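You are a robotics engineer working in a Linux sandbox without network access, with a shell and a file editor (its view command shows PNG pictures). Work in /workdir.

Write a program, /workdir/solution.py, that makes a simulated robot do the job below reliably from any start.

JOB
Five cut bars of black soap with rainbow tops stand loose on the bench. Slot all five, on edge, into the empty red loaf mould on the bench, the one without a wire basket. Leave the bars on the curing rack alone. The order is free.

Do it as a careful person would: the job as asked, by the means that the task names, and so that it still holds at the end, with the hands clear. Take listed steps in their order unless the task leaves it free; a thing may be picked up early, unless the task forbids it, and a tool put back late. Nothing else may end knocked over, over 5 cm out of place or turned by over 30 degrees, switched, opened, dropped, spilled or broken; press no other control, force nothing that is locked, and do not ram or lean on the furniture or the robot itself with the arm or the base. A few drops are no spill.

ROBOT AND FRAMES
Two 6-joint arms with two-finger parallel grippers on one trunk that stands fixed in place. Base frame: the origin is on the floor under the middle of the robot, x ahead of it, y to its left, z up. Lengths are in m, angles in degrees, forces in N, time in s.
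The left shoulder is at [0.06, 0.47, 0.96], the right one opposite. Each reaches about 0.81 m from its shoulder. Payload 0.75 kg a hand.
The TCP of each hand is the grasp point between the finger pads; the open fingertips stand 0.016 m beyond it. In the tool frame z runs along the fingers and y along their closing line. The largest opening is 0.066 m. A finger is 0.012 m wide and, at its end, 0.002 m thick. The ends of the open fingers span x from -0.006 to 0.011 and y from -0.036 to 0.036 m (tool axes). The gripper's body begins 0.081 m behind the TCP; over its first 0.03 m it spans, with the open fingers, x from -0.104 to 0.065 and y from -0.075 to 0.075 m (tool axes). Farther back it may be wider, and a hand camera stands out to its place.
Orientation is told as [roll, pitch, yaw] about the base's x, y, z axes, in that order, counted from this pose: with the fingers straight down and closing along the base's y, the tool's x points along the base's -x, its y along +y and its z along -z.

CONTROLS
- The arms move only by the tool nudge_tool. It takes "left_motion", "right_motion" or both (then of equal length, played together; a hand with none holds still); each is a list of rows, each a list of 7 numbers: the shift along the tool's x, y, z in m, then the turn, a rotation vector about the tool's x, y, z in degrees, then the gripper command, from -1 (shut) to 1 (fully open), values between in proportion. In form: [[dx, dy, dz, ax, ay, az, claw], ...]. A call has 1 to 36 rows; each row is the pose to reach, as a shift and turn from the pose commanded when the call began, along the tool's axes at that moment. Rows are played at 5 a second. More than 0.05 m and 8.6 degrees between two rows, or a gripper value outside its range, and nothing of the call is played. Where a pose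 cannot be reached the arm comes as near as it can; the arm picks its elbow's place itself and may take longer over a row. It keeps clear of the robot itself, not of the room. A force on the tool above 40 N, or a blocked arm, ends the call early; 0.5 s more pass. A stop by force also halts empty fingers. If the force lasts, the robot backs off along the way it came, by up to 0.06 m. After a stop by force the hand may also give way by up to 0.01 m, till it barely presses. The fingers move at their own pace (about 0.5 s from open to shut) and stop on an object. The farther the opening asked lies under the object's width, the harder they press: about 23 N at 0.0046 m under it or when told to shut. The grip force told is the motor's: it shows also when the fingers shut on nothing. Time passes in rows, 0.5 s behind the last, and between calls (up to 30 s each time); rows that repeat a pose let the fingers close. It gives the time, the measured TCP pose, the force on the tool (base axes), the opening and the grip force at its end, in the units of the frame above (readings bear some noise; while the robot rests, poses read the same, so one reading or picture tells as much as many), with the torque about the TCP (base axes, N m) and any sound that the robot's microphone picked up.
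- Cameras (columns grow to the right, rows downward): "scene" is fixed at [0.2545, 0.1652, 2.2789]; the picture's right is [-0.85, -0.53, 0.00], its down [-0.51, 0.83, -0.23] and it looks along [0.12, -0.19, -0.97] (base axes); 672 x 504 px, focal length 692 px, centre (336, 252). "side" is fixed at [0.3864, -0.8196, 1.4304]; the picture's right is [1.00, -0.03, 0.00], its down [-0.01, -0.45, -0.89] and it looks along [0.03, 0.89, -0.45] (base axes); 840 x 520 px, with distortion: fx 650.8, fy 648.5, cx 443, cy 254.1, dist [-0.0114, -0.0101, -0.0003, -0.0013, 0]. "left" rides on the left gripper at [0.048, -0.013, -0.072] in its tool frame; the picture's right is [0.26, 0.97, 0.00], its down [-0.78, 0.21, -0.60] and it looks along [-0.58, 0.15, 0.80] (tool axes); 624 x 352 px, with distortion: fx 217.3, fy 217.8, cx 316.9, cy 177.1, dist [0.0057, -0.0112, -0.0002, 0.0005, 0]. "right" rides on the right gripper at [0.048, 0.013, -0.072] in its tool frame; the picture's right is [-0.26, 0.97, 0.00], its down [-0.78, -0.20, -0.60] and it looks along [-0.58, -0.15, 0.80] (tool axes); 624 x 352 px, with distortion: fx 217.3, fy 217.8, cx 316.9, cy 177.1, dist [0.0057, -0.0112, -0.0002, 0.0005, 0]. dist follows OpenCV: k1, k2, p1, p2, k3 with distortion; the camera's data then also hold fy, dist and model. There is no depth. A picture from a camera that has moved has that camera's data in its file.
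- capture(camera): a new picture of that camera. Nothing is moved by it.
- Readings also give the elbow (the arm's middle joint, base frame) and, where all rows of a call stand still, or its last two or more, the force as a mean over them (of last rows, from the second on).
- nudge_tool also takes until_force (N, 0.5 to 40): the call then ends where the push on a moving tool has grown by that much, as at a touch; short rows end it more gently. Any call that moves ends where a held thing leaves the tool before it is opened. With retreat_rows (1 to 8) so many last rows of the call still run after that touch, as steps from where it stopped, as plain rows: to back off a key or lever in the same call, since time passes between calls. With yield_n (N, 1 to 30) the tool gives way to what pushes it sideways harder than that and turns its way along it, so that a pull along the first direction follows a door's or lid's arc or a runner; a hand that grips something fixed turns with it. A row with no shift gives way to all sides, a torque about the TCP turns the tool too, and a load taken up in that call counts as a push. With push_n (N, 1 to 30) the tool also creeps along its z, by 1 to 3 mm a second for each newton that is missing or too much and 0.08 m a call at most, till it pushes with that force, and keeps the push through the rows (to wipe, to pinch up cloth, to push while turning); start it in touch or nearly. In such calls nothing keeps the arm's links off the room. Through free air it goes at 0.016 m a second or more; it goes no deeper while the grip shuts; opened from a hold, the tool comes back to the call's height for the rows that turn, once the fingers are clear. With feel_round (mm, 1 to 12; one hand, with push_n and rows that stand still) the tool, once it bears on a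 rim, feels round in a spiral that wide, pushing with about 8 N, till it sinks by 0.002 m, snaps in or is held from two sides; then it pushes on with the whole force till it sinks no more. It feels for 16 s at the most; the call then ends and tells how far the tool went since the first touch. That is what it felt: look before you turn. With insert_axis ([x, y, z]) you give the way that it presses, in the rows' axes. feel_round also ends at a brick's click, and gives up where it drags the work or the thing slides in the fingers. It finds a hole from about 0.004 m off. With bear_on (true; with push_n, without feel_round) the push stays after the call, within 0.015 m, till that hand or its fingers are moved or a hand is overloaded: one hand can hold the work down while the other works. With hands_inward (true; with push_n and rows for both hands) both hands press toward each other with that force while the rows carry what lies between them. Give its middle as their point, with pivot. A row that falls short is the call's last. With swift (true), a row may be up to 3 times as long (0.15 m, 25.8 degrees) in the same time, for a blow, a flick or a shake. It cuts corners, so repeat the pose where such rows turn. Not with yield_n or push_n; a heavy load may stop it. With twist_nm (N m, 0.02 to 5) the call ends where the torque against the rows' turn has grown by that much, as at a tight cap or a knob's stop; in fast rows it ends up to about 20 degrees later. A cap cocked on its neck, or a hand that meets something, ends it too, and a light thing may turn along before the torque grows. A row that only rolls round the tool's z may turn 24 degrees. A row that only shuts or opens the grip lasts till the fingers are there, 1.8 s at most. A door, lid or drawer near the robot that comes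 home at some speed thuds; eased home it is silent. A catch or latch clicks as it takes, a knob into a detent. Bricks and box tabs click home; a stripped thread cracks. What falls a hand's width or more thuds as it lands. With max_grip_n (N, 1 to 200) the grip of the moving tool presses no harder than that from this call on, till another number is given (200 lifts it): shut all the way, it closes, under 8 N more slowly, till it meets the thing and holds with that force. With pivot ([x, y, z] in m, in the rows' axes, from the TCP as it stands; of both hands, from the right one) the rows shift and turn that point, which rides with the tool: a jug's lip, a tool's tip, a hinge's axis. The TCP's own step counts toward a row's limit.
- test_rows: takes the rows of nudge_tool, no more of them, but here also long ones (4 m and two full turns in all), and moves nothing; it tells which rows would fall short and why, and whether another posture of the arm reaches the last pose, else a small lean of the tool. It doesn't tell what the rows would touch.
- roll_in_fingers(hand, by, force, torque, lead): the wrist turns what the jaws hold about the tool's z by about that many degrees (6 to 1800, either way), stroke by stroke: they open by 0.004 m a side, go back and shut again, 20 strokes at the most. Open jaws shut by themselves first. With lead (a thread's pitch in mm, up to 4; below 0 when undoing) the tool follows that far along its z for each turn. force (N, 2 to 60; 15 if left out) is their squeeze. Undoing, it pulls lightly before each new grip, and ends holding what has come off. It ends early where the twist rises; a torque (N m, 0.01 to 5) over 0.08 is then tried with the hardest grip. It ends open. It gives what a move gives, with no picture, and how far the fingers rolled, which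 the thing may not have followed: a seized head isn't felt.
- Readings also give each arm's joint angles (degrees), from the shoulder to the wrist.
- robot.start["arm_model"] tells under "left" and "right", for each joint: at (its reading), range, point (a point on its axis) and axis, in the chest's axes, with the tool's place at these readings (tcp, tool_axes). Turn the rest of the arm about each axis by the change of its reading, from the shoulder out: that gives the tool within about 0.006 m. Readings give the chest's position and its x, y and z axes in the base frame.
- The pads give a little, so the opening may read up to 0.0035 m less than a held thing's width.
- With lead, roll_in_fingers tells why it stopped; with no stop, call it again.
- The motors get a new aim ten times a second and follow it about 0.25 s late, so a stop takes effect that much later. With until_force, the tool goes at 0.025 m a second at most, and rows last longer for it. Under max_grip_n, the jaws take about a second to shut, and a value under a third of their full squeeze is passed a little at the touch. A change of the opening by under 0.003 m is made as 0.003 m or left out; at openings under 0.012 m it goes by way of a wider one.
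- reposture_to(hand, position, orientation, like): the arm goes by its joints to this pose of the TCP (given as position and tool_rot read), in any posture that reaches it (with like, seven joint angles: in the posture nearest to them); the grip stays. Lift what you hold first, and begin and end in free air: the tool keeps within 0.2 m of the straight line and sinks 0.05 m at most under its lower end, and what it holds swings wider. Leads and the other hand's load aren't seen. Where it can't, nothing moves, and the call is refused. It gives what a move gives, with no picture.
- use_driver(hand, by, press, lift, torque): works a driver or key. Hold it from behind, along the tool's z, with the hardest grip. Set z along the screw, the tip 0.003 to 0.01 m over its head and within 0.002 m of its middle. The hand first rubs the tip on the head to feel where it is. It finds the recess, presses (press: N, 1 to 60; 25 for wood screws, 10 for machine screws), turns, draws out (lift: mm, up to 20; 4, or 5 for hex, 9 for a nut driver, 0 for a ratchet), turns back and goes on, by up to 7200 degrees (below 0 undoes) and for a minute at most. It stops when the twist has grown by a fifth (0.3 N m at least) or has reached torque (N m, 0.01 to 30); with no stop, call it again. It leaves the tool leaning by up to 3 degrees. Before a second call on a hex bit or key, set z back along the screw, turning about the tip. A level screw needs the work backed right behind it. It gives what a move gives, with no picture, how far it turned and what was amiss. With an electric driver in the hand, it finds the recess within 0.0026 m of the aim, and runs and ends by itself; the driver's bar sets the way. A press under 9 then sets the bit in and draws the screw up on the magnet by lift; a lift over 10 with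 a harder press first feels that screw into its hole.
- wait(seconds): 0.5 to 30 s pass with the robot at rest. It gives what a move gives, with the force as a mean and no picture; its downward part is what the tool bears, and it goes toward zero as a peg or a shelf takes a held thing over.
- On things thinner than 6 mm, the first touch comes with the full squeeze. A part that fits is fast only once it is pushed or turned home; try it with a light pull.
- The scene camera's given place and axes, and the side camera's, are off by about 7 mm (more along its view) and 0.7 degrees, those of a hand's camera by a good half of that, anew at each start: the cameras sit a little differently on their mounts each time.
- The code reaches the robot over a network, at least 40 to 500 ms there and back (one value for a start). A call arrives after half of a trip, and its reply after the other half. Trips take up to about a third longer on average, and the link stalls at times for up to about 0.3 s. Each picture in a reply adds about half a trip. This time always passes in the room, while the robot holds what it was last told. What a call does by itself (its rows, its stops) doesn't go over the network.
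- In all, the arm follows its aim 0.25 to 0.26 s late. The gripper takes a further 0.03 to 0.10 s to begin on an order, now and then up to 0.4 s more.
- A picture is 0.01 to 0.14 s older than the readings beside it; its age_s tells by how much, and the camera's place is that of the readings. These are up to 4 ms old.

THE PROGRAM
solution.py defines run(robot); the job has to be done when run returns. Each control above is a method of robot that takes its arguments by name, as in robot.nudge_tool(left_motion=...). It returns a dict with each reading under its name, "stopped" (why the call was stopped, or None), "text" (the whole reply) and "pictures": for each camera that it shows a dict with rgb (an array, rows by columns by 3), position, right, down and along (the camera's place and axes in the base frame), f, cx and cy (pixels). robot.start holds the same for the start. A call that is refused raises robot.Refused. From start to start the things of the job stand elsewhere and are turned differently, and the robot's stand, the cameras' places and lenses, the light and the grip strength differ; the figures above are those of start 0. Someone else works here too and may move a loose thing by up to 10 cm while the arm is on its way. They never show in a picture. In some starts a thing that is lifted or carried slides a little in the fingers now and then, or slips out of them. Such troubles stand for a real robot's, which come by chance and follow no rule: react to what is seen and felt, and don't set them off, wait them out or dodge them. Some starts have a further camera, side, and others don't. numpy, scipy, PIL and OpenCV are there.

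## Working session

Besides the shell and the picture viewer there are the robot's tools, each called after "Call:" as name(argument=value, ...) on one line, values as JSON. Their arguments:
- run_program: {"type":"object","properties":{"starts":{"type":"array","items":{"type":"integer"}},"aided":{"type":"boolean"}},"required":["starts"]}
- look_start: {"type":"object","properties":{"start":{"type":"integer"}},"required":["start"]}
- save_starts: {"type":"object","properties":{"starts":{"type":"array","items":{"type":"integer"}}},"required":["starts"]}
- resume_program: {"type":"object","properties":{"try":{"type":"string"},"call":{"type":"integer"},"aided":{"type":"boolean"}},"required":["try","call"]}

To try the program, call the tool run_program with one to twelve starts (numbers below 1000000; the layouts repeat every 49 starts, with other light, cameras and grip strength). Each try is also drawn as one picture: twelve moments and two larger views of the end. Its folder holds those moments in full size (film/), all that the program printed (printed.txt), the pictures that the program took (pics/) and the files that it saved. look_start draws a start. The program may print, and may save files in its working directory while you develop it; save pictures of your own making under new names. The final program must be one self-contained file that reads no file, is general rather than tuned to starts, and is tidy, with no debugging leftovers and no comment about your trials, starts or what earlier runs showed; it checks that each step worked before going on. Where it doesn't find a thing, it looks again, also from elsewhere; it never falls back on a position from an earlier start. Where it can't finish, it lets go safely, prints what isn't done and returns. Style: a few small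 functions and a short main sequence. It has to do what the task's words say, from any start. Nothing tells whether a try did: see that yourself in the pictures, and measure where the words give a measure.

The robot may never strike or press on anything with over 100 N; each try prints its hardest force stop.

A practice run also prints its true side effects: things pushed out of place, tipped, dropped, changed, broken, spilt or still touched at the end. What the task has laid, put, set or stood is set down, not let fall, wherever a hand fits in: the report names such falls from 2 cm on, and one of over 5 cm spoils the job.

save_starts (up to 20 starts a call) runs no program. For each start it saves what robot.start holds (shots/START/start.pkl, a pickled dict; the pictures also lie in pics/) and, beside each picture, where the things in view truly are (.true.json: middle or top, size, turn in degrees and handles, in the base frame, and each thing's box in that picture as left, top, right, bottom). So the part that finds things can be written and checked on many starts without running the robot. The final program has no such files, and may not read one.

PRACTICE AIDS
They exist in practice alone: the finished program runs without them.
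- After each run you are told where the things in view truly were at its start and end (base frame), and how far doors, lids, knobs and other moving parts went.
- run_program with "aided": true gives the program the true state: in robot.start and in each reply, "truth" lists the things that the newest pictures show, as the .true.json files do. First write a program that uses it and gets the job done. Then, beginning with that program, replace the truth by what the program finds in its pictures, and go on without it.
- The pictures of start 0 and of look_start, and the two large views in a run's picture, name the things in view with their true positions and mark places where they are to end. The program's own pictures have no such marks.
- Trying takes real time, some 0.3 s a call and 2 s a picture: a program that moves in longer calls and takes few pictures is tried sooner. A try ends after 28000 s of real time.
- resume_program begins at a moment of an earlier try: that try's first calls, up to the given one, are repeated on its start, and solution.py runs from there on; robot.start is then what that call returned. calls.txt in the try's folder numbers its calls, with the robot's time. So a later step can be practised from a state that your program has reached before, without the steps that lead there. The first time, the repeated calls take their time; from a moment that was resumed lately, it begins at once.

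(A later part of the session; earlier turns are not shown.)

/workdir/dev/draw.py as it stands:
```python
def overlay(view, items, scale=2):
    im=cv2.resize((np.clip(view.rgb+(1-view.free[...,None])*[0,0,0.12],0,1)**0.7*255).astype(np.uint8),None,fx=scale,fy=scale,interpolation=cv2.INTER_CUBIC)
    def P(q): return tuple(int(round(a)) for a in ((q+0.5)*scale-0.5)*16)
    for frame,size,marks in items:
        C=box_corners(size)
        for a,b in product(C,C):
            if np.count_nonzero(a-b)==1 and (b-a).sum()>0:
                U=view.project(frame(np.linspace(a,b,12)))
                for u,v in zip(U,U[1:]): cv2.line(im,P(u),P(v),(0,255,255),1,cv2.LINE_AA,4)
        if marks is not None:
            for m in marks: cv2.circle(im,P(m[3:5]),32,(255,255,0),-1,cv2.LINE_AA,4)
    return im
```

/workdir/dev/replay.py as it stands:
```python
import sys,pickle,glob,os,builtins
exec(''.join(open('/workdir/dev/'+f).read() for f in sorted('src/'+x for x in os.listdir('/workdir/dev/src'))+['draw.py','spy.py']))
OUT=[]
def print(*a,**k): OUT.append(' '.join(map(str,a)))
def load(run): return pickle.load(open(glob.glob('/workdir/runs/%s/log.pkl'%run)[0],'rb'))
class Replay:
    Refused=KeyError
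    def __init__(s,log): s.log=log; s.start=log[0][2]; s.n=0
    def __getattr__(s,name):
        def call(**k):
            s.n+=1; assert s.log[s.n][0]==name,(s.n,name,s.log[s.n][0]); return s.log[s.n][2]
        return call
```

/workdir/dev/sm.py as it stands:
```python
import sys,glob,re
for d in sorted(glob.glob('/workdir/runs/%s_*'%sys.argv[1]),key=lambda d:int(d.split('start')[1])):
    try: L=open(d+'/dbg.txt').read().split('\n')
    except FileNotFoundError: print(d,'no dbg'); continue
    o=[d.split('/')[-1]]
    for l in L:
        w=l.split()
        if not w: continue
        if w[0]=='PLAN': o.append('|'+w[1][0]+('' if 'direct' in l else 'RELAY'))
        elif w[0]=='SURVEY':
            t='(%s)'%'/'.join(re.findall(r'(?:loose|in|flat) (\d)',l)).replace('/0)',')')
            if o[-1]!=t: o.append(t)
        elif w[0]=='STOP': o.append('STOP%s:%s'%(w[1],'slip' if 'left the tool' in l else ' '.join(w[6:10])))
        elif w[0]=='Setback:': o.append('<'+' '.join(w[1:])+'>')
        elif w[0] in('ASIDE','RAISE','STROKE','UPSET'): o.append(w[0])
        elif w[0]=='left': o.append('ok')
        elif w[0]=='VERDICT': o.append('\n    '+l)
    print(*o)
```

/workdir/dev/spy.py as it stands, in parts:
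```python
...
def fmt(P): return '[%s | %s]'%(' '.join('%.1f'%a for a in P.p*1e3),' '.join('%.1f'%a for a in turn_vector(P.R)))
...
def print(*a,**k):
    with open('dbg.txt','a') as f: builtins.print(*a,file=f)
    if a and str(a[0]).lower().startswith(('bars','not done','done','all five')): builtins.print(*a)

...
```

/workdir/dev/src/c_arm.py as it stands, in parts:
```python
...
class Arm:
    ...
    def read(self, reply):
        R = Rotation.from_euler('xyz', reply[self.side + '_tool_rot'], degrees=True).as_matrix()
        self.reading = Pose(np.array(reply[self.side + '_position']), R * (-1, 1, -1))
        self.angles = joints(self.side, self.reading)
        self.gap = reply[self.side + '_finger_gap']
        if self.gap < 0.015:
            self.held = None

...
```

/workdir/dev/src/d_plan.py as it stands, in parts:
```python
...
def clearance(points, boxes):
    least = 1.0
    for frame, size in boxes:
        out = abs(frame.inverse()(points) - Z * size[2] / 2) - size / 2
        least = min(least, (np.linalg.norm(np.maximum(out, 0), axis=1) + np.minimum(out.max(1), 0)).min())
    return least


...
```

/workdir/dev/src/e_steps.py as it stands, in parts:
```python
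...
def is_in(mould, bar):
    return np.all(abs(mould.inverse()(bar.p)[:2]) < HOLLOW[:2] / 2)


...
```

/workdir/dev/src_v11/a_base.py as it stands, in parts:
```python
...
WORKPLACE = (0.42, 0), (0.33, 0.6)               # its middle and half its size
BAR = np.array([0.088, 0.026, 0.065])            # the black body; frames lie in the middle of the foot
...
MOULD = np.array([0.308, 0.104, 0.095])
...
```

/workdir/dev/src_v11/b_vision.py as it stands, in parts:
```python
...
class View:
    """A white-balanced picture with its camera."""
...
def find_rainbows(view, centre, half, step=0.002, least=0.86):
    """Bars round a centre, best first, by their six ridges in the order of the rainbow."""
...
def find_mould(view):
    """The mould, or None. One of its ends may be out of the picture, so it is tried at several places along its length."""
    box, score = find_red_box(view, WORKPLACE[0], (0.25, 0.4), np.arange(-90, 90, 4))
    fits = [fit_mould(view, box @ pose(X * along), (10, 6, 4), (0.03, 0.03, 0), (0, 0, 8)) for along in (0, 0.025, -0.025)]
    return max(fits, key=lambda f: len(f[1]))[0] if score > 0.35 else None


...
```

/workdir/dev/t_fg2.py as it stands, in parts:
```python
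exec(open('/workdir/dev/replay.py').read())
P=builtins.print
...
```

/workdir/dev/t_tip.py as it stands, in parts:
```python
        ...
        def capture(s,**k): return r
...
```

```bash
cd /workdir; python3 dev/sm.py 050 | cut -c1-600; ls runs/049_start1021; head -c 1500 runs/049_start1021/calls.txt; echo ...; sed -n 270,400p runs/049_start1021/calls.txt | cut -c1-110; ls runs/049_start1021/pics | tail -20
```

```text
050_start1021 (5/0/0) |r ok (4/1/0) |r ok (3/2/0) |r ok (2/3/0) |l ok (1/4/0) |l <the bar has jammed between the walls> ok (0/5/0) 
    VERDICT in-45/0/0 in-8/0/0 in-96/0/0 in26/0/0 in62/0/0 mould moved [1. 0.] 1.0
050_start1025 (5/0/0) |r ok (4/1/0) |r ok (3/2/0) |r ok (2/3/0) |l ok (1/4/0) |l ok (0/5/0) 
    VERDICT in-10/0/0 in-46/0/0 in-94/0/0 in26/0/0 in64/0/0 mould moved [ 0. -2.] -1.0
050_start1045 (5/0/0) |l ok (4/1/0) |l ok (3/2/0) |r ok (2/3/0) |r ok (1/4/0) |r <the bar has jammed between the walls> ok (0/5/0) 
    VERDICT in-43/0/0 in-94/0/0 in0/0/0 in44/0/0 in92/0/0 mould moved [0. 0.] 1.0
calls.txt
film
film.png
pics
printed.txt
solution.py
1 1.0 s reposture_to
2 1.9 s reposture_to
3 6.5 s nudge_tool
4 9.6 s nudge_tool
5 14.2 s nudge_tool
6 16.6 s nudge_tool
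7 21.1 s nudge_tool
8 22.9 s nudge_tool
9 22.9 s capture
10 28.8 s nudge_tool
11 30.4 s nudge_tool
12 30.4 s capture
13 33.4 s nudge_tool
14 33.4 s capture
15 36.4 s nudge_tool
16 36.4 s capture
17 41.7 s nudge_tool
18 44.9 s nudge_tool
19 49.6 s nudge_tool
20 53.1 s nudge_tool
21 53.2 s capture
22 56.3 s nudge_tool
23 56.4 s capture
24 59.5 s nudge_tool
25 59.6 s capture
26 64.6 s nudge_tool
27 65.4 s nudge_tool
28 65.4 s capture
29 68.5 s nudge_tool
30 69.4 s nudge_tool
31 69.5 s capture
32 77.4 s nudge_tool
33 82.0 s nudge_tool
34 86.6 s nudge_tool
35 91.2 s nudge_tool
36 92.9 s nudge_tool
37 93.0 s capture
38 94.6 s nudge_tool
39 95.8 s nudge_tool
40 95.8 s capture
41 97.6 s nudge_tool
42 99.0 s nudge_tool
43 99.0 s capture
44 100.2 s nudge_tool
45 102.2 s nudge_tool
46 106.8 s nudge_tool
47 111.3 s nudge_tool
48 112.3 s nudge_tool
49 112.3 s capture
50 114.8 s nudge_tool
51 114.8 s capture
52 118.3 s nudge_tool
53 120.4 s nudge_tool
54 120.5 s capture
55 124.1 s nudge_tool
56 124.1 s capture
57 126.4 s nudge_tool
58 130.6 s nudge_tool
59 131.8 s nudge_tool
60 131.8 s capture
61 134.2 s nudge_tool
62 135.5 s nudge_tool
63 136.5 s nudge_tool
64 139.2 s nudge_tool
65 143.7 s nudge_tool
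66 144.5 s nudge_tool
67 149.1 s nudge_tool
68 151.2 s nudge_tool
69 151.3 s capture
70 157.7 s nudge_tool
71 162.3 s nudge_tool
72 164.1 s nudge_tool
73 164.1 s capture
74 ...
270 532.5 s capture
271 534.9 s nudge_tool
272 537.2 s nudge_tool
273 537.3 s capture
274 539.7 s nudge_tool
275 541.0 s nudge_tool
276 542.0 s nudge_tool
277 543.4 s nudge_tool
278 547.9 s nudge_tool
279 550.3 s nudge_tool
280 550.3 s capture
281 556.7 s nudge_tool
282 561.2 s nudge_tool
283 565.8 s nudge_tool
284 568.2 s nudge_tool
285 568.2 s capture
286 569.9 s nudge_tool
287 571.0 s nudge_tool
288 571.1 s capture
289 572.9 s nudge_tool
290 574.2 s nudge_tool
291 575.6 s nudge_tool
292 577.5 s nudge_tool
293 582.1 s nudge_tool
294 584.5 s nudge_tool
295 585.4 s nudge_tool
296 585.5 s capture
297 591.5 s nudge_tool
298 593.8 s nudge_tool
299 594.8 s nudge_tool
300 597.2 s nudge_tool
301 598.3 s nudge_tool
302 602.9 s nudge_tool
303 605.5 s nudge_tool
304 606.4 s nudge_tool
305 606.5 s capture
306 612.5 s nudge_tool
307 614.7 s nudge_tool
308 614.7 s capture
309 616.4 s nudge_tool
310 617.5 s nudge_tool
311 617.6 s capture
312 619.3 s nudge_tool
313 621.1 s nudge_tool
314 625.7 s nudge_tool
315 628.2 s nudge_tool
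316 629.2 s nudge_tool
317 629.3 s capture
318 635.2 s nudge_tool
319 637.5 s nudge_tool
320 638.5 s nudge_tool
321 640.8 s nudge_tool
322 642.0 s nudge_tool
323 646.6 s nudge_tool
324 649.1 s nudge_tool
325 650.1 s nudge_tool
326 650.1 s capture
327 655.9 s nudge_tool
328 658.2 s nudge_tool
329 658.3 s capture
330 659.9 s nudge_tool
331 661.2 s nudge_tool
332 661.3 s capture
333 663.0 s nudge_tool
334 665.2 s nudge_tool
335 669.8 s nudge_tool
336 672.1 s nudge_tool
337 673.1 s nudge_tool
338 673.1 s capture
339 679.0 s nudge_tool
340 681.5 s nudge_tool
341 681.6 s capture
342 683.2 s nudge_tool
343 684.4 s nudge_tool
344 684.4 s capture
345 686.1 s nudge_tool
346 687.5 s nudge_tool
347 689.8 s nudge_tool
348 691.8 s nudge_tool
349 696.4 s nudge_tool
350 698.9 s nudge_tool
351 699.9 s nudge_tool
352 699.9 s capture
353 705.8 s nudge_tool
354 708.4 s nudge_tool
355 708.5 s capture
356 710.1 s nudge_tool
357 711.2 s nudge_tool
358 711.3 s capture
359 713.0 s nudge_tool
360 714.6 s nudge_tool
361 719.2 s nudge_tool
362 721.9 s nudge_tool
363 722.9 s nudge_tool
364 723.0 s capture
365 729.1 s nudge_tool
366 733.1 s nudge_tool
367 733.1 s capture
368 734.7 s nudge_tool
369 739.3 s nudge_tool
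370 743.9 s nudge_tool
371 746.4 s nudge_tool
372 746.5 s capture
373 749.4 s nudge_tool
374 750.8 s nudge_tool
375 752.8 s nudge_tool
376 756.4 s nudge_tool
377 760.9 s nudge_tool
378 764.9 s nudge_tool
379 769.5 s nudge_tool
380 771.4 s nudge_tool
381 772.4 s nudge_tool
382 772.4 s capture
383 774.8 s nudge_tool
384 775.8 s nudge_tool
385 775.8 s capture
386 778.2 s nudge_tool
387 779.2 s nudge_tool
388 779.2 s capture
389 781.5 s nudge_tool
390 782.5 s nudge_tool
391 782.5 s capture
392 784.9 s nudge_tool
393 785.9 s nudge_tool
394 785.9 s capture
395_left.json
395_left.png
398_left.json
398_left.png
404_scene.json
404_scene.png
407_left.json
407_left.png
412_left.json
412_left.png
423_scene.json
423_scene.png
426_scene.json
426_scene.png
429_scene.json
429_scene.png
432_scene.json
432_scene.png
435_scene.json
435_scene.png
```

```bash
cd /workdir; ls runs/049_start1021/pics | grep png | tr '\n' ' '; cat > dev/t_pics.py <<'E'
exec(open('/workdir/dev/replay.py').read())
import json
from PIL import Image
P=builtins.print
def pic(f):
    d=json.load(open(f.replace('.png','.json'))); d['rgb']=np.array(Image.open(f).convert('RGB')); return d
E
cat runs/049_start1021/pics/435_scene.json; cat > /tmp/t.py <<'E'
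exec(open('/workdir/dev/t_pics.py').read())
for f in sorted(glob.glob('/workdir/runs/049_start1021/pics/*_scene.png')):
    v=View(pic(f)); m=find_mould(v)
    B=[b for b in find_rainbows(v,*WORKPLACE) if not is_in(m,b)]
    b=min(B,key=lambda b:np.linalg.norm(b.p[:2]-(0.43,0.04)))
    room = clearance(b(np.outer((0.5, -0.5), Y * BAR)), [(m + Z * -0.01, MOULD)])
    P(f[-13:],fmt(m),fmt(b),'room %.1f'%(room*1e3))
E
python3 /tmp/t.py
```

```text
000_left.png 000_right.png 000_scene.png 000_side.png 012_scene.png 016_left.png 018_left.png 021_left.png 028_right.png 031_right.png 033_right.png 037_scene.png 040_scene.png 049_right.png 052_right.png 056_right.png 063_right.png 066_right.png 069_right.png 072_right.png 077_right.png 088_scene.png 093_right.png 096_right.png 099_right.png 110_right.png 112_right.png 115_right.png 119_right.png 122_right.png 126_right.png 128_right.png 131_right.png 134_right.png 138_right.png 141_right.png 145_right.png 148_right.png 150_right.png 154_right.png 156_right.png 159_right.png 161_right.png 165_right.png 166_right.png 178_scene.png 182_right.png 186_right.png 189_right.png 194_right.png 197_right.png 200_right.png 202_right.png 205_right.png 213_scene.png 216_right.png 219_right.png 222_right.png 228_right.png 230_right.png 233_right.png 236_right.png 237_right.png 254_scene.png 257_left.png 260_left.png 263_left.png 267_left.png 269_left.png 273_left.png 276_left.png 279_left.png 288_scene.png 291_right.png 294_right.png 297_right.png 301_right.png 303_right.png 307_right.png 309_right.png 312_right.png 319_scene.png 324_left.png 327_left.png 336_scene.png 345_scene.png 348_left.png 351_left.png 357_scene.png 366_scene.png 369_left.png 372_left.png 378_scene.png 381_left.png 384_left.png 392_scene.png 395_left.png 398_left.png 404_scene.png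 407_left.png 412_left.png 423_scene.png 426_scene.png 429_scene.png 432_scene.png 435_scene.png {"position": [0.2119, 0.0487, 1.8812], "right": [-0.3995, -0.9167, 0.0], "down": [-0.8955, 0.3902, -0.2143], "along": [0.1965, -0.0856, -0.9768], "f": 508.4, "cx": 336.0, "cy": 252.0, "age_s": 0.093}000_scene.png [441.0 -46.6 900.0 | 0.0 0.0 0.3] [427.5 47.3 900.0 | -0.0 -0.0 -158.7] room 29.8
012_scene.png [441.0 -46.5 900.0 | 0.0 0.0 0.5] [427.5 47.2 900.0 | -0.0 -0.0 -158.7] room 29.6
037_scene.png [440.9 -46.5 900.0 | 0.0 0.0 0.5] [427.5 47.2 900.0 | -0.0 -0.0 -158.8] room 29.6
040_scene.png [441.0 -46.5 900.0 | 0.0 0.0 0.5] [427.5 47.2 900.0 | -0.0 -0.0 -158.7] room 29.6
088_scene.png [440.9 -46.1 900.0 | 0.0 0.0 0.3] [427.5 47.2 900.0 | -0.0 -0.0 -158.7] room 29.2
178_scene.png [447.3 -41.4 900.0 | 0.0 0.0 -3.8] [427.5 47.2 900.0 | -0.0 -0.0 -158.5] room 23.4
213_scene.png [447.4 -41.4 900.0 | 0.0 0.0 -3.8] [427.5 47.3 900.0 | -0.0 -0.0 -158.5] room 23.4
254_scene.png [451.4 -21.6 900.0 | 0.0 0.0 0.2] [427.8 55.0 900.0 | -0.0 -0.0 -166.9] room 12.0
288_scene.png [451.5 -21.1 900.0 | 0.0 0.0 0.5] [427.9 55.2 900.0 | -0.0 -0.0 -167.0] room 11.8
319_scene.png [451.4 -21.0 900.0 | 0.0 0.0 0.4] [427.8 55.1 900.0 | -0.0 -0.0 -167.0] room 11.7
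336_scene.png [451.9 -22.0 900.0 | 0.0 0.0 0.3] [428.6 51.3 900.0 | -0.0 -0.0 -171.0] room 8.5
345_scene.png [454.7 -28.9 900.0 | 0.0 0.0 -0.1] [428.8 50.6 900.0 | -0.0 -0.0 -170.9] room 14.6
357_scene.png [454.7 -29.0 900.0 | 0.0 0.0 -0.1] [433.6 47.6 900.0 | -0.0 -0.0 -172.3] room 11.6
366_scene.png [457.9 -35.8 900.0 | 0.0 0.0 -0.5] [433.7 47.2 900.0 | -0.0 -0.0 -173.0] room 17.9
378_scene.png [458.0 -36.8 900.0 | 0.0 0.0 -0.6] [433.8 47.1 900.0 | -0.0 -0.0 -173.1] room 18.8
392_scene.png [458.0 -37.1 900.0 | 0.0 0.0 -0.6] [437.4 37.6 900.0 | -0.0 -0.0 -172.7] room 9.7
404_scene.png [459.3 -39.6 900.0 | 0.0 0.0 -1.2] [437.3 37.5 900.0 | -0.0 -0.0 -172.5] room 11.8
423_scene.png [459.3 -40.2 900.0 | 0.0 0.0 -1.0] [436.8 37.3 900.0 | -0.0 -0.0 -166.8] room 12.4
426_scene.png [459.3 -40.2 900.0 | 0.0 0.0 -1.1] [436.7 37.2 900.0 | -0.0 -0.0 -167.0] room 12.3
429_scene.png [459.3 -40.2 900.0 | 0.0 0.0 -1.1] [436.7 37.3 900.0 | -0.0 -0.0 -167.0] room 12.5
432_scene.png [459.3 -40.2 900.0 | 0.0 0.0 -1.1] [436.7 37.3 900.0 | -0.0 -0.0 -166.8] room 12.4
435_scene.png [459.3 -40.2 900.0 | 0.0 0.0 -1.1] [436.7 37.2 900.0 | -0.0 -0.0 -167.1] room 12.3
```

```bash
cd /workdir; for s in 050_start1021 050_start1045 045_start114 047_start151 047_start171; do echo == $s; grep "fingers [lr]" runs/$s/dbg.txt; grep -B14 -A10 -m1 "jammed\|caught\|landed" runs/$s/dbg.txt | cut -c1-170 | grep -v "hover\|near \|down \[" ; done
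```

```text
== 050_start1021
   fingers left [-2.2 -4.5 5.1 | -0.0 -0.0 0.1] 45
   fingers right [-6.9 -2.0 3.8 | -0.1 -0.1 0.1] 48
   take [1.6 -13.5 3.2 | -16.0 -0.6 11.8] gap 0.0267 y -1.0
      track [0.2 0.  0.5] 0.13 gap 0.0267
   high [0.3 -0.8 1.0 | 0.3 -0.1 -0.3] 43/46
      track [-0.2  0.2 -0.9] 0.12 gap 0.0267
   low [0.7 2.3 -0.6 | 0.3 0.2 0.1] 66/37
      track [-0.4  0.2  2.4] 0.11 gap 0.0264
     ends 7 -12 play 2.3 est [-0.4 -3.2 93.3 | -8.7 11.9 1.0] true along -105 across 7 z 92 tilt 13 yaw -3 M [0.437, -0.049, 0.947] 0.0
      track [-0.8  0.2  1.8] 0.1 gap 0.026
     ends 7 3 play 0.8 est [-0.2 -3.2 86.1 | -9.0 2.9 -0.0] true along -105 across 1 z 86 tilt 9 yaw -3 M [0.437, -0.049, 0.948] 0.0
      track [-0.3 -0.2  1.4] 0.11 gap 0.0256
     ends 8 4 play 0.3 est [0.3 -2.8 85.2 | -9.3 3.0 -0.2] true along -106 across 1 z 85 tilt 11 yaw -2 M [0.437, -0.049, 0.947] 0.0
Setback: the bar has jammed between the walls
      track [-0.1  0.1  0.6] 0.19 gap 0.0256
   high [0.9 -0.7 1.3 | 0.3 -0.1 -0.3] 79/76
      track [-0.7  0.5  3. ] 0.19 gap 0.0255
   low [-0.4 2.0 -1.1 | 0.3 0.1 0.2] 72/32
      track [-0.1 -0.   0.9] 0.16 gap 0.0255
     ends 7 -8 play 0.5 est [1.1 -3.0 91.7 | -8.8 10.1 0.9] true along -106 across 6 z 91 tilt 15 yaw -1 M [0.437, -0.049, 0.947] 0.0
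      track [-0.1 -0.6  2.7] 0.13 gap 0.0253
     ends 21 18 play 0.4 est [0.1 -1.4 71.5 | -9.0 2.6 -0.5] true along -106 across 1 z 70 tilt 12 yaw -1 M [0.437, -0.049, 0.947] 0.0
      track [-0.2  0.1 -0.4] 0.11 gap 0.0255
     ends 88 88 play 1.4 est [-0.9 -2.1 0.6 | -0.0 -0.1 0.1] true along -98 across 1 z 0 tilt 3 yaw -1 M [0.436, -0.05, 0.947] 1.0
== 050_start1045
   fingers left [3.7 -2.9 -1.1 | 0.0 0.1 -0.1] 48
   fingers right [-2.7 0.2 3.7 | 0.1 0.1 -0.1] 48
   take [0.7 -0.5 0.6 | 0.0 -0.1 -0.1] gap 0.0254 y -0.5
      track [-0.2 -0.3  0.2] 0.14 gap 0.0254
   high [-6.0 0.2 0.1 | -0.4 -0.2 -0.2] 61/37
      track [ 0.2 -0.  -0.2] 0.12 gap 0.0254
   low [0.0 -0.5 -0.2 | -0.2 -0.1 0.2] 71/32
      track [-0.1  0.1  1.1] 0.07 gap 0.0254
     ends 10 -6 play 1.1 est [0.5 2.4 89.3 | 8.9 10.4 -0.9] true along -106 across 6 z 87 tilt 16 yaw 1 M [0.341, 0.055, 0.948] -178.0
      track [-0.6 -0.9  3.6] 0.09 gap 0.0254
     ends 12 5 play 1.7 est [-1.0 5.2 82.5 | 9.2 4.5 -0.1] true along -104 across 1 z 80 tilt 12 yaw 1 M [0.341, 0.055, 0.946] -178.0
      track [-1.3 -1.3  3.2] 0.1 gap 0.0257
     ends 14 8 play 0.8 est [-0.0 5.3 79.8 | 9.4 4.2 -0.2] true along -104 across 1 z 77 tilt 12 yaw 2 M [0.341, 0.054, 0.946] -178.0
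Setback: the bar has jammed between the walls
      track [-2.4 -4.1  8.8] 0.13 gap 0.0254
   high [-6.1 0.5 0.6 | -0.3 -0.2 -0.5] 52/35
      track [-0.   0.1 -0.1] 0.1 gap 0.0254
   low [0.6 -0.7 0.8 | 0.0 0.0 -0.1] 67/27
      track [-0.3  0.2  2.3] 0.11 gap 0.0254
     ends 7 -11 play 1.2 est [0.6 3.5 93.0 | 9.3 11.8 -0.9] true along -105 across 7 z 91 tilt 18 yaw 1 M [0.341, 0.055, 0.947] -178.0
      track [ 0.  -0.5  2.5] 0.12 gap 0.0254
     ends 13 8 play 0.3 est [0.3 2.9 80.5 | 9.3 3.2 0.3] true along -105 across 2 z 78 tilt 13 yaw 1 M [0.341, 0.055, 0.947] -178.0
      track [-1.9  2.1 -6.2] 0.17 gap 0.0254
     ends 86 93 play -6.8 est [7.4 6.2 -0.6 | 0.5 -4.6 0.2] true along -93 across 0 z 0 tilt 3 yaw 0 M [0.341, 0.054, 0.947] -178.0
== 045_start114
   fingers left [1.1 -3.1 -3.0 | -0.0 -0.0 0.1] 47
   fingers right [-0.6 3.8 -4.3 | 0.1 0.0 -0.0] 48
   take [-0.7 -0.2 -0.7 | -0.0 -0.1 -0.0] gap 0.0255 y -0.2
      track [-0.4  0.  -0.3] 0.15 gap 0.0255
   high [-0.1 -0.3 0.4 | -0.6 -0.1 -0.2] 61/38
      track [ 0.2 -0.1  0.1] 0.11 gap 0.0255
   low [0.8 -0.7 -0.5 | -0.3 -0.2 0.0] 66/33
      track [-0.  0.  1.] 0.08 gap 0.0255
     ends 8 -7 play 0.8 est [0.8 3.2 90.1 | 9.2 9.9 -0.8] true along -105 across 6 z 87 tilt 16 yaw 1 M [0.342, 0.057, 0.948] -177.0
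      track [-0.5 -0.4  1.9] 0.09 gap 0.0255
     ends 11 6 play 1.1 est [-0.4 6.4 82.6 | 9.3 3.3 -0.3] true along -102 across 1 z 79 tilt 12 yaw 1 M [0.342, 0.057, 0.946] -177.0
      track [-0.3 -0.8  2.8] 0.1 gap 0.0255
     ends 11 5 play 2.2 est [-1.5 4.7 82.6 | 9.3 3.9 -0.1] true along -104 across 1 z 79 tilt 11 yaw 1 M [0.342, 0.057, 0.946] -177.0
      track [-1.  -1.1  3. ] 0.1 gap 0.0255
     ends 12 6 play 1.2 est [-0.5 5.2 82.4 | 9.6 4.0 -0.1] true along -104 across 2 z 78 tilt 11 yaw 2 M [0.342, 0.058, 0.946] -177.0
Setback: the bar has caught on the rim
      track [-0.1 -0.6  0.9] 0.15 gap 0.0255
   high [0.1 -0.6 0.9 | -0.3 -0.1 -0.0] 47/35
      track [0.1 0.1 0.2] 0.13 gap 0.0255
   low [0.7 -0.4 0.0 | -0.1 0.1 0.1] 73/30
      track [-0.2  0.2  1.9] 0.1 gap 0.0255
     ends 7 -10 play 1.6 est [0.1 1.7 92.2 | 9.0 11.3 -0.7] true along -106 across 7 z 90 tilt 16 yaw 1 M [0.342, 0.057, 0.947] -176.0
      track [-2.9 -2.6 10.5] 0.15 gap 0.026
     ends 18 2 play 4.9 est [-3.7 5.8 80.5 | 9.6 10.7 0.9] true along -102 across 4 z 80 tilt 16 yaw 3 M [0.342, 0.058, 0.948] -176.0
      track [ 0.3 -8.6 21.2] 0.36 gap 0.0258
     ends 23 -9 play 24.9 est [-21.4 3.7 83.9 | 8.8 21.2 1.9] true along -101 across 3 z 72 tilt 24 yaw 6 M [0.342, 0.062, 0.947] -178.0
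== 047_start151
   fingers left [1.2 -1.3 -1.2 | 0.0 0.0 0.2] 42
   fingers right [-2.2 -1.7 0.6 | 0.2 -0.0 -0.2] 48
   take [0.3 -0.3 0.5 | 0.0 -0.1 0.8] gap 0.0254 y -0.4
      track [-0.2  0.2  0.4] 0.08 gap 0.0254
   high [-1.0 1.0 0.6 | -0.3 -0.0 0.1] 51/48
      track [ 0.1  0.1 -0.2] 0.11 gap 0.0254
   low [0.7 -0.1 0.3 | -0.2 0.2 0.5] 68/42
      track [-0.2  0.1  3.3] 0.07 gap 0.0254
     ends 8 -10 play 3.6 est [-1.7 21.5 87.0 | -1.7 12.3 -1.9] true along -53 across 8 z 89 tilt 18 yaw 1 M [0.412, 0.047, 0.948] 0.0
      track [-0.6 -1.7  4.8] 0.07 gap 0.0254
     ends 14 6 play 5.2 est [-4.4 21.0 76.1 | -1.7 5.6 -0.5] true along -52 across 1 z 77 tilt 13 yaw 1 M [0.412, 0.048, 0.943] 0.0
      track [ -4.3 -11.3  15.7] 0.16 gap 0.0257
     ends 24 0 play 10.9 est [-8.6 17.2 74.4 | -1.8 15.9 -0.6] true along -55 across 4 z 73 tilt 20 yaw 3 M [0.412, 0.048, 0.946] 0.0
Setback: the bar has caught on the rim
Setback: the slot is out of reach with this grip
Setback: the slot is out of reach with this grip
      track [-1.3 -2.8  3.1] 0.23 gap 0.0257
   spare cost 1.3
   ASIDE [412.5 -300.0 900.0 | 0.0 0.0 90.0]
SURVEY call 109 loose 5 in 0 flat 0 at []
 PLAN left bar [0.24  0.269] grip [-16.0 0.0 60.0 | 0.0 39.0 0.0] gap 0.055 slot [0.094 0.094 6.    0.047] direct
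== 047_start171
   fingers left [2.1 -4.4 -5.0 | -0.2 -0.1 0.4] 48
   fingers right [4.4 -1.0 2.9 | 0.2 -0.0 -0.4] 48
   take [-1.6 -0.5 -0.1 | -0.1 -0.2 0.3] gap 0.0255 y -0.3
      track [-0.  0.  0.] 0.09 gap 0.0255
   high [-0.2 -0.8 0.0 | -0.1 -0.1 0.4] 52/44
      track [ 0.2 -0.1  0.2] 0.06 gap 0.0255
   low [-0.3 -0.4 -0.1 | -0.1 -0.0 0.2] 44/27
      track [-0.2  0.2  1.5] 0.07 gap 0.0255
     ends 6 -11 play 1.4 est [0.3 8.3 92.6 | 6.2 10.6 -1.4] true along 37 across 7 z 90 tilt 16 yaw 0 M [0.357, 0.01, 0.948] -6.0
      track [-0.3 -0.5  2.4] 0.06 gap 0.0255
     ends 10 4 play 2.4 est [-1.7 10.3 82.8 | 6.7 3.6 -0.4] true along 39 across 0 z 81 tilt 13 yaw 0 M [0.357, 0.009, 0.945] -6.0
      track [-0.3 -1.3  2.5] 0.07 gap 0.0255
     ends 12 6 play 2.6 est [-1.9 9.9 80.9 | 6.5 3.7 -0.6] true along 39 across 0 z 79 tilt 12 yaw 0 M [0.357, 0.009, 0.944] -6.0
Setback: the bar has jammed between the walls
      track [-0.3  0.1  0.1] 0.08 gap 0.0255
   high [-0.2 -0.9 0.1 | -0.0 -0.1 0.1] 44/39
      track [ 0.2 -0.1  0.2] 0.08 gap 0.0255
   low [0.3 -0.9 0.0 | -0.1 -0.1 0.0] 45/25
      track [-0.1 -0.1  0.9] 0.08 gap 0.0255
     ends 5 -11 play 1.4 est [0.2 8.6 92.7 | 6.1 10.2 -1.4] true along 37 across 7 z 90 tilt 15 yaw 0 M [0.357, 0.009, 0.948] -6.0
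      track [-0.2  0.   1. ] 0.07 gap 0.0255
     ends 16 14 play 0.6 est [-0.0 8.1 74.9 | 5.9 1.3 -0.3] true along 39 across 1 z 73 tilt 11 yaw 0 M [0.357, 0.009, 0.947] -6.0
      track [-0.2  0.1 -2.6] 0.1 gap 0.0255
     ends 85 88 play 0.0 est [0.5 0.4 2.3 | 0.3 -1.9 -0.2] true along 41 across 1 z 1 tilt 5 yaw 0 M [0.358, 0.01, 0.947] -6.0
```

```bash
cd /workdir; python3 - <<'E'
import cv2,numpy as np
n=[112,115,119,122,126,128,131,134,230,233,236,237]
I=[cv2.putText(cv2.imread('runs/049_start1021/pics/%03d_right.png'%k)[:,100:524].copy(),str(k),(5,25),0,0.8,(0,255,255),2) for k in n]
cv2.imwrite('/tmp/z.png',np.vstack([np.hstack(I[i:i+4]) for i in (0,4,8)]))
E
```

```text
(no output)
```

View /tmp/z.png

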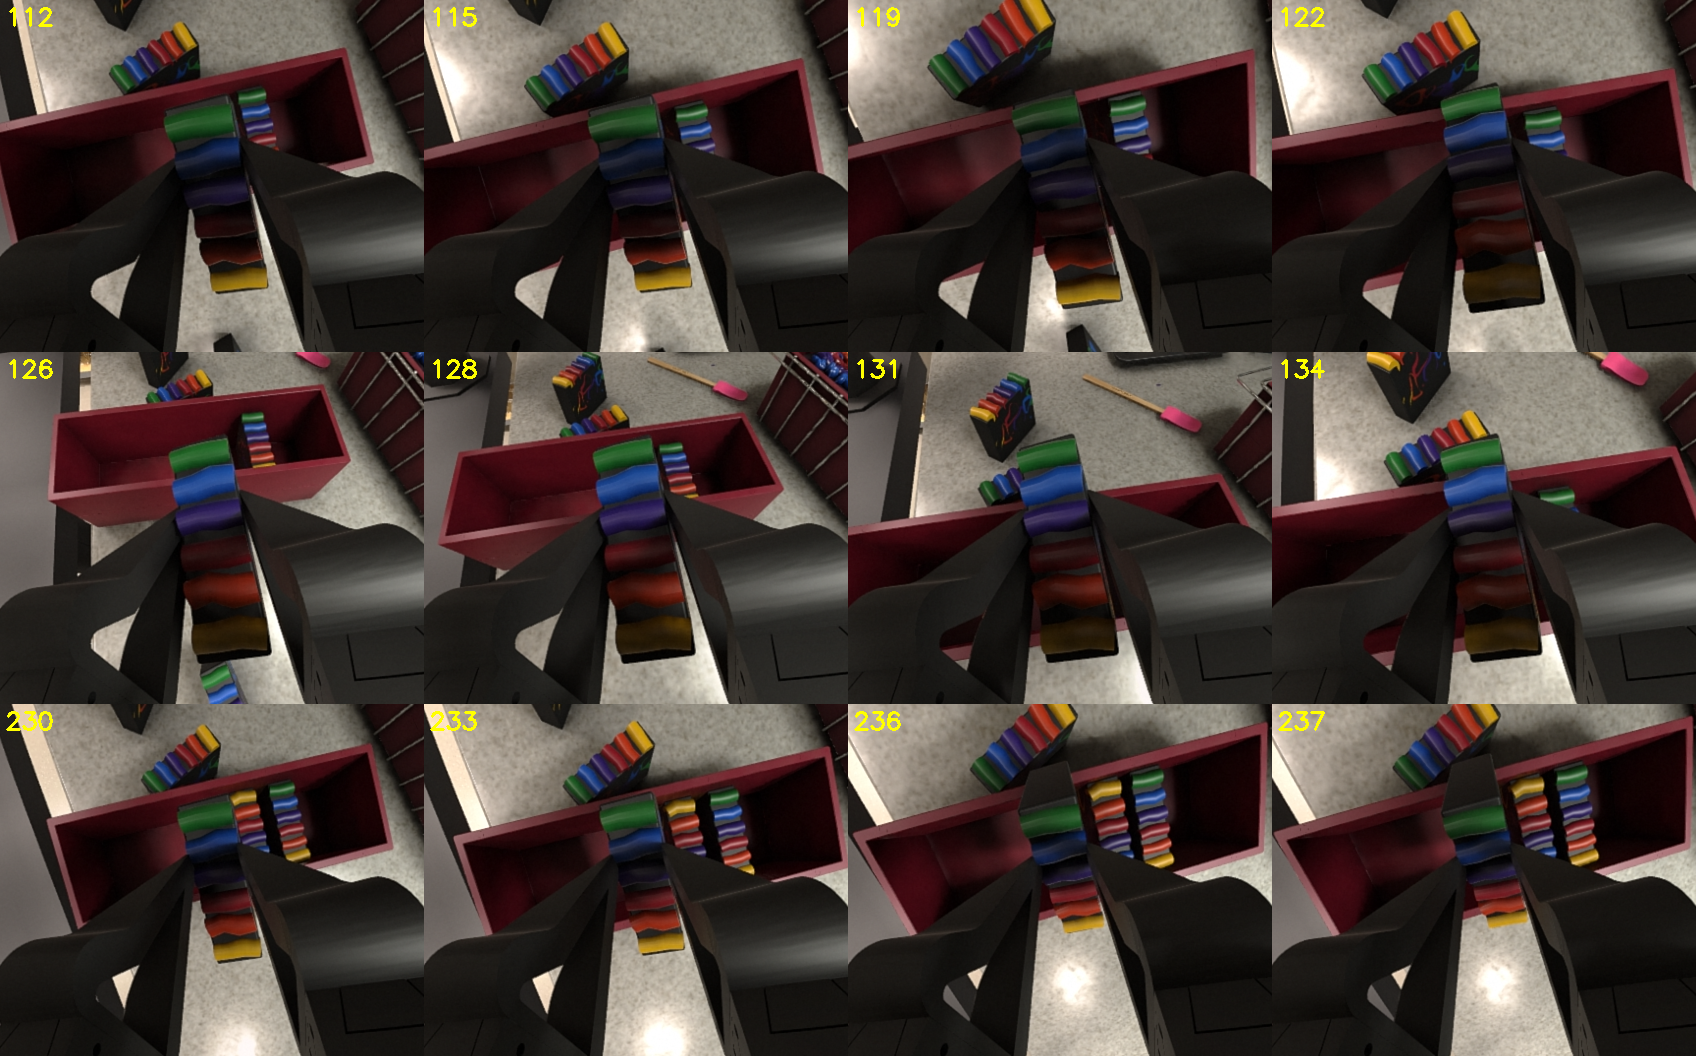

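```bash
cd /workdir; paste <(grep capture runs/049_start1021/calls.txt | cut -d' ' -f1,2) <(ls runs/049_start1021/pics | grep png | grep -v ^000) | sed -n 46,60p; sed -n 205,228p runs/049_start1021/calls.txt; ls runs/049_start1021/film; cat dev/exp.sh
```

```text
163 331.0	194_right.png
165 333.3	197_right.png
168 339.0	200_right.png
170 342.6	202_right.png
173 347.1	205_right.png
180 360.1	213_scene.png
183 367.8	216_right.png
186 370.6	219_right.png
189 373.8	222_right.png
194 383.7	228_right.png
196 385.9	230_right.png
199 391.3	233_right.png
202 400.0	236_right.png
203 400.9	237_right.png
218 439.9	254_scene.png
205 412.9 s nudge_tool
206 416.9 s nudge_tool
207 421.5 s nudge_tool
208 425.0 s nudge_tool
209 427.0 s nudge_tool
210 428.6 s nudge_tool
211 429.3 s reposture_to
212 430.7 s nudge_tool
213 432.1 s nudge_tool
214 433.0 s nudge_tool
215 434.4 s nudge_tool
216 439.1 s nudge_tool
217 439.8 s nudge_tool
218 439.9 s capture
219 446.0 s nudge_tool
220 447.8 s nudge_tool
221 447.8 s capture
222 449.2 s nudge_tool
223 450.4 s nudge_tool
224 450.4 s capture
225 452.1 s nudge_tool
226 453.5 s nudge_tool
227 453.6 s capture
228 454.7 s nudge_tool
00_0s.png
01_50s.png
02_87s.png
03_149s.png
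04_209s.png
05_316s.png
06_431s.png
07_582s.png
08_629s.png
09_723s.png
10_776s.png
11_786s.png
#!/bin/bash
cd /workdir/dev; (cat src/[a-f]_*.py draw.py spy.py; echo "$2"; cat $1) > ../solution.py; python3 -m py_compile ../solution.py
```

```bash
cd /workdir; cat > solution.py <<'E'
def run(robot):
    s=robot.start
    print({k:s[k] for k in ('clock','right_position','right_tool_rot','right_finger_gap','right_contact_force','right_joint angles') if k in s}, s.get('stopped'))
    for c in ('right','scene'):
        r=robot.capture(camera=c)
        print(c,[(t['name'][:5],t.get('centre',t.get('top')),t['yaw'],t.get('tilt')) for t in r['truth'] if t['name'] in('bar of rainbow soap','spare mould','empty loaf mould')])
E
```

```text
(no output)
```

Call:
resume_program(try="049_start1021", call=204, aided=true)

```text
start 1021: the program ran to its end; ended at 409 s after 2 calls; force stops 4, the hardest at 53 N; side effects: rainbow bar is still touched; picture: runs/051_start1021/film.png
truly, at the start (base frame, m): bar of rainbow soap middle [0.423, 0.043, 0.936], turned -158.0 degrees; spare mould top [0.435, -0.05, 0.906], turned 0.0 degrees; bar of rainbow soap middle [0.379, -0.144, 0.936], turned 20.0 degrees; bar of rainbow soap middle [0.408, 0.165, 0.936], turned 50.0 degrees; bar of rainbow soap middle [0.428, -0.319, 0.936], turned 106.0 degrees; bar of rainbow soap middle [0.549, -0.221, 0.936], turned -34.0 degrees; empty loaf mould middle [0.435, -0.05, 0.947], turned 0.0 degrees; pink spatula spoon middle [0.612, 0.208, 0.904], turned -47.0 degrees
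truly, at the end (base frame, m): bar of rainbow soap middle [0.423, 0.051, 0.936], turned -165.0 degrees; spare mould top [0.446, -0.027, 0.906], turned 0.0 degrees; bar of rainbow soap middle [0.517, -0.027, 0.942], turned 90.0 degrees; bar of rainbow soap middle [0.408, 0.165, 0.936], turned 50.0 degrees; bar of rainbow soap middle [0.472, -0.027, 0.942], turned -90.0 degrees; bar of rainbow soap middle [0.41, -0.041, 1.06], turned 95.0 degrees; empty loaf mould middle [0.446, -0.027, 0.947], turned 0.0 degrees; batch card middle [0.355, 0.945, 0.9], turned 0.0 degrees; pink spatula spoon middle [0.612, 0.208, 0.904], turned -47.0 degrees; wire basket middle [0.764, -0.048, 0.957], turned -79.0 degrees; rainbow soap loaf middle [0.765, -0.05, 0.952]; loaf mould middle [0.765, -0.05, 0.953], turned -79.0 degrees; rubber stamp middle [0.49, 0.945, 0.939], turned -90.0 degrees
truly, parts that move: top left drawer unit drawer slides from 0 (shut) to 475 (open) mm: 0 at the start, 0 to 0 on the way, 0 at the end; kitchen scale tare button slides from 0 (shut) to 2 (open) mm: -0 at the start, -0 to -0 on the way, -0 at the end; top right drawer unit drawer slides from 0 (shut) to 475 (open) mm: 0 at the start, 0 to 0 on the way, 0 at the end; microwave door turns from 0 (shut) to 100 (open) degrees: 0 at the start, 0 to 0 on the way, 0 at the end
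{'clock': 408.4, 'right_position': [0.3994, -0.0542, 1.1118], 'right_tool_rot': [12.4, 16.1, -95.0], 'right_finger_gap': 0.0236, 'right_contact_force': [3.2, 5.3, 4.4], 'right_joint angles': [51.4, 25.5, 0.0, 46.3, -1.6, 88.0, 147.9]} None
right [('bar o', [0.423, 0.051, 0.936], -165.0, 0), ('spare', [0.446, -0.027, 0.906], 0.0, None), ('bar o', [0.517, -0.027, 0.942], 90.0, 0), ('bar o', [0.408, 0.165, 0.936], 50.0, 0), ('bar o', [0.472, -0.027, 0.942], -90.0, 0), ('bar o', [0.41, -0.041, 1.06], 95.0, 37), ('empty', [0.446, -0.027, 0.947], 0.0, 0)]
scene [('bar o', [0.423, 0.051, 0.936], -165.0, 0), ('spare', [0.446, -0.027, 0.906], 0.0, None), ('bar o', [0.517, -0.027, 0.942], 90.0, 0), ('bar o', [0.408, 0.165, 0.936], 50.0, 0), ('bar o', [0.472, -0.027, 0.942], -90.0, 0), ('bar o', [0.41, -0.041, 1.06], 95.0, 37), ('empty', [0.446, -0.027, 0.947], 0.0, 0)]
```

Call:
resume_program(try="049_start1021", call=210, aided=true)

```text
start 1021: the program ran to its end; ended at 429 s after 2 calls; force stops 0; side effects: rainbow bar is still touched; picture: runs/052_start1021/film.png
truly, at the start (base frame, m): bar of rainbow soap middle [0.423, 0.043, 0.936], turned -158.0 degrees; spare mould top [0.435, -0.05, 0.906], turned 0.0 degrees; bar of rainbow soap middle [0.379, -0.144, 0.936], turned 20.0 degrees; bar of rainbow soap middle [0.408, 0.165, 0.936], turned 50.0 degrees; bar of rainbow soap middle [0.428, -0.319, 0.936], turned 106.0 degrees; bar of rainbow soap middle [0.549, -0.221, 0.936], turned -34.0 degrees; empty loaf mould middle [0.435, -0.05, 0.947], turned 0.0 degrees; pink spatula spoon middle [0.612, 0.208, 0.904], turned -47.0 degrees
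truly, at the end (base frame, m): bar of rainbow soap middle [0.423, 0.051, 0.936], turned -165.0 degrees; spare mould top [0.446, -0.027, 0.906], turned 0.0 degrees; bar of rainbow soap middle [0.517, -0.027, 0.942], turned 90.0 degrees; bar of rainbow soap middle [0.408, 0.165, 0.936], turned 50.0 degrees; bar of rainbow soap middle [0.472, -0.027, 0.942], turned -90.0 degrees; bar of rainbow soap middle [0.491, -0.3, 0.936], turned -90.0 degrees; cup of green batter middle [0.72, -0.375, 0.95], turned -80.0 degrees; teal spatula spoon middle [0.68, -0.475, 0.904], turned 6.0 degrees; swirl stick middle [0.68, -0.525, 0.903], turned 1.0 degrees; empty loaf mould middle [0.446, -0.027, 0.947], turned 0.0 degrees; empty mixing cup middle [0.62, -0.625, 0.95], turned -90.0 degrees; teaspoon middle [0.82, -0.315, 0.907], turned -10.0 degrees; wire basket middle [0.764, -0.048, 0.957], turned -79.0 degrees; rainbow soap loaf middle [0.765, -0.05, 0.952]; loaf mould middle [0.765, -0.05, 0.953], turned -79.0 degrees; rubber stamp middle [0.49, 0.945, 0.939], turned -90.0 degrees
{'clock': 429.0, 'right_position': [0.4913, -0.3153, 0.9856], 'right_tool_rot': [-0.9, -8.0, 85.8], 'right_finger_gap': 0.0234, 'right_contact_force': [9.8, 3.4, 21.9], 'right_joint angles': [16.6, 17.7, 0.0, 80.8, 7.3, 77.9, -70.5]} None
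right [('bar o', [0.423, 0.051, 0.936], -165.0, 0), ('spare', [0.446, -0.027, 0.906], 0.0, None), ('bar o', [0.517, -0.027, 0.942], 90.0, 0), ('bar o', [0.408, 0.165, 0.936], 50.0, 0), ('bar o', [0.472, -0.027, 0.942], -90.0, 0), ('bar o', [0.491, -0.3, 0.936], -90.0, 0), ('empty', [0.446, -0.027, 0.947], 0.0, 0)]
scene [('bar o', [0.423, 0.051, 0.936], -165.0, 0), ('spare', [0.446, -0.027, 0.906], 0.0, None), ('bar o', [0.517, -0.027, 0.942], 90.0, 0), ('bar o', [0.408, 0.165, 0.936], 50.0, 0), ('bar o', [0.472, -0.027, 0.942], -90.0, 0), ('bar o', [0.491, -0.3, 0.936], -90.0, 0), ('empty', [0.446, -0.027, 0.947], 0.0, 0)]
```

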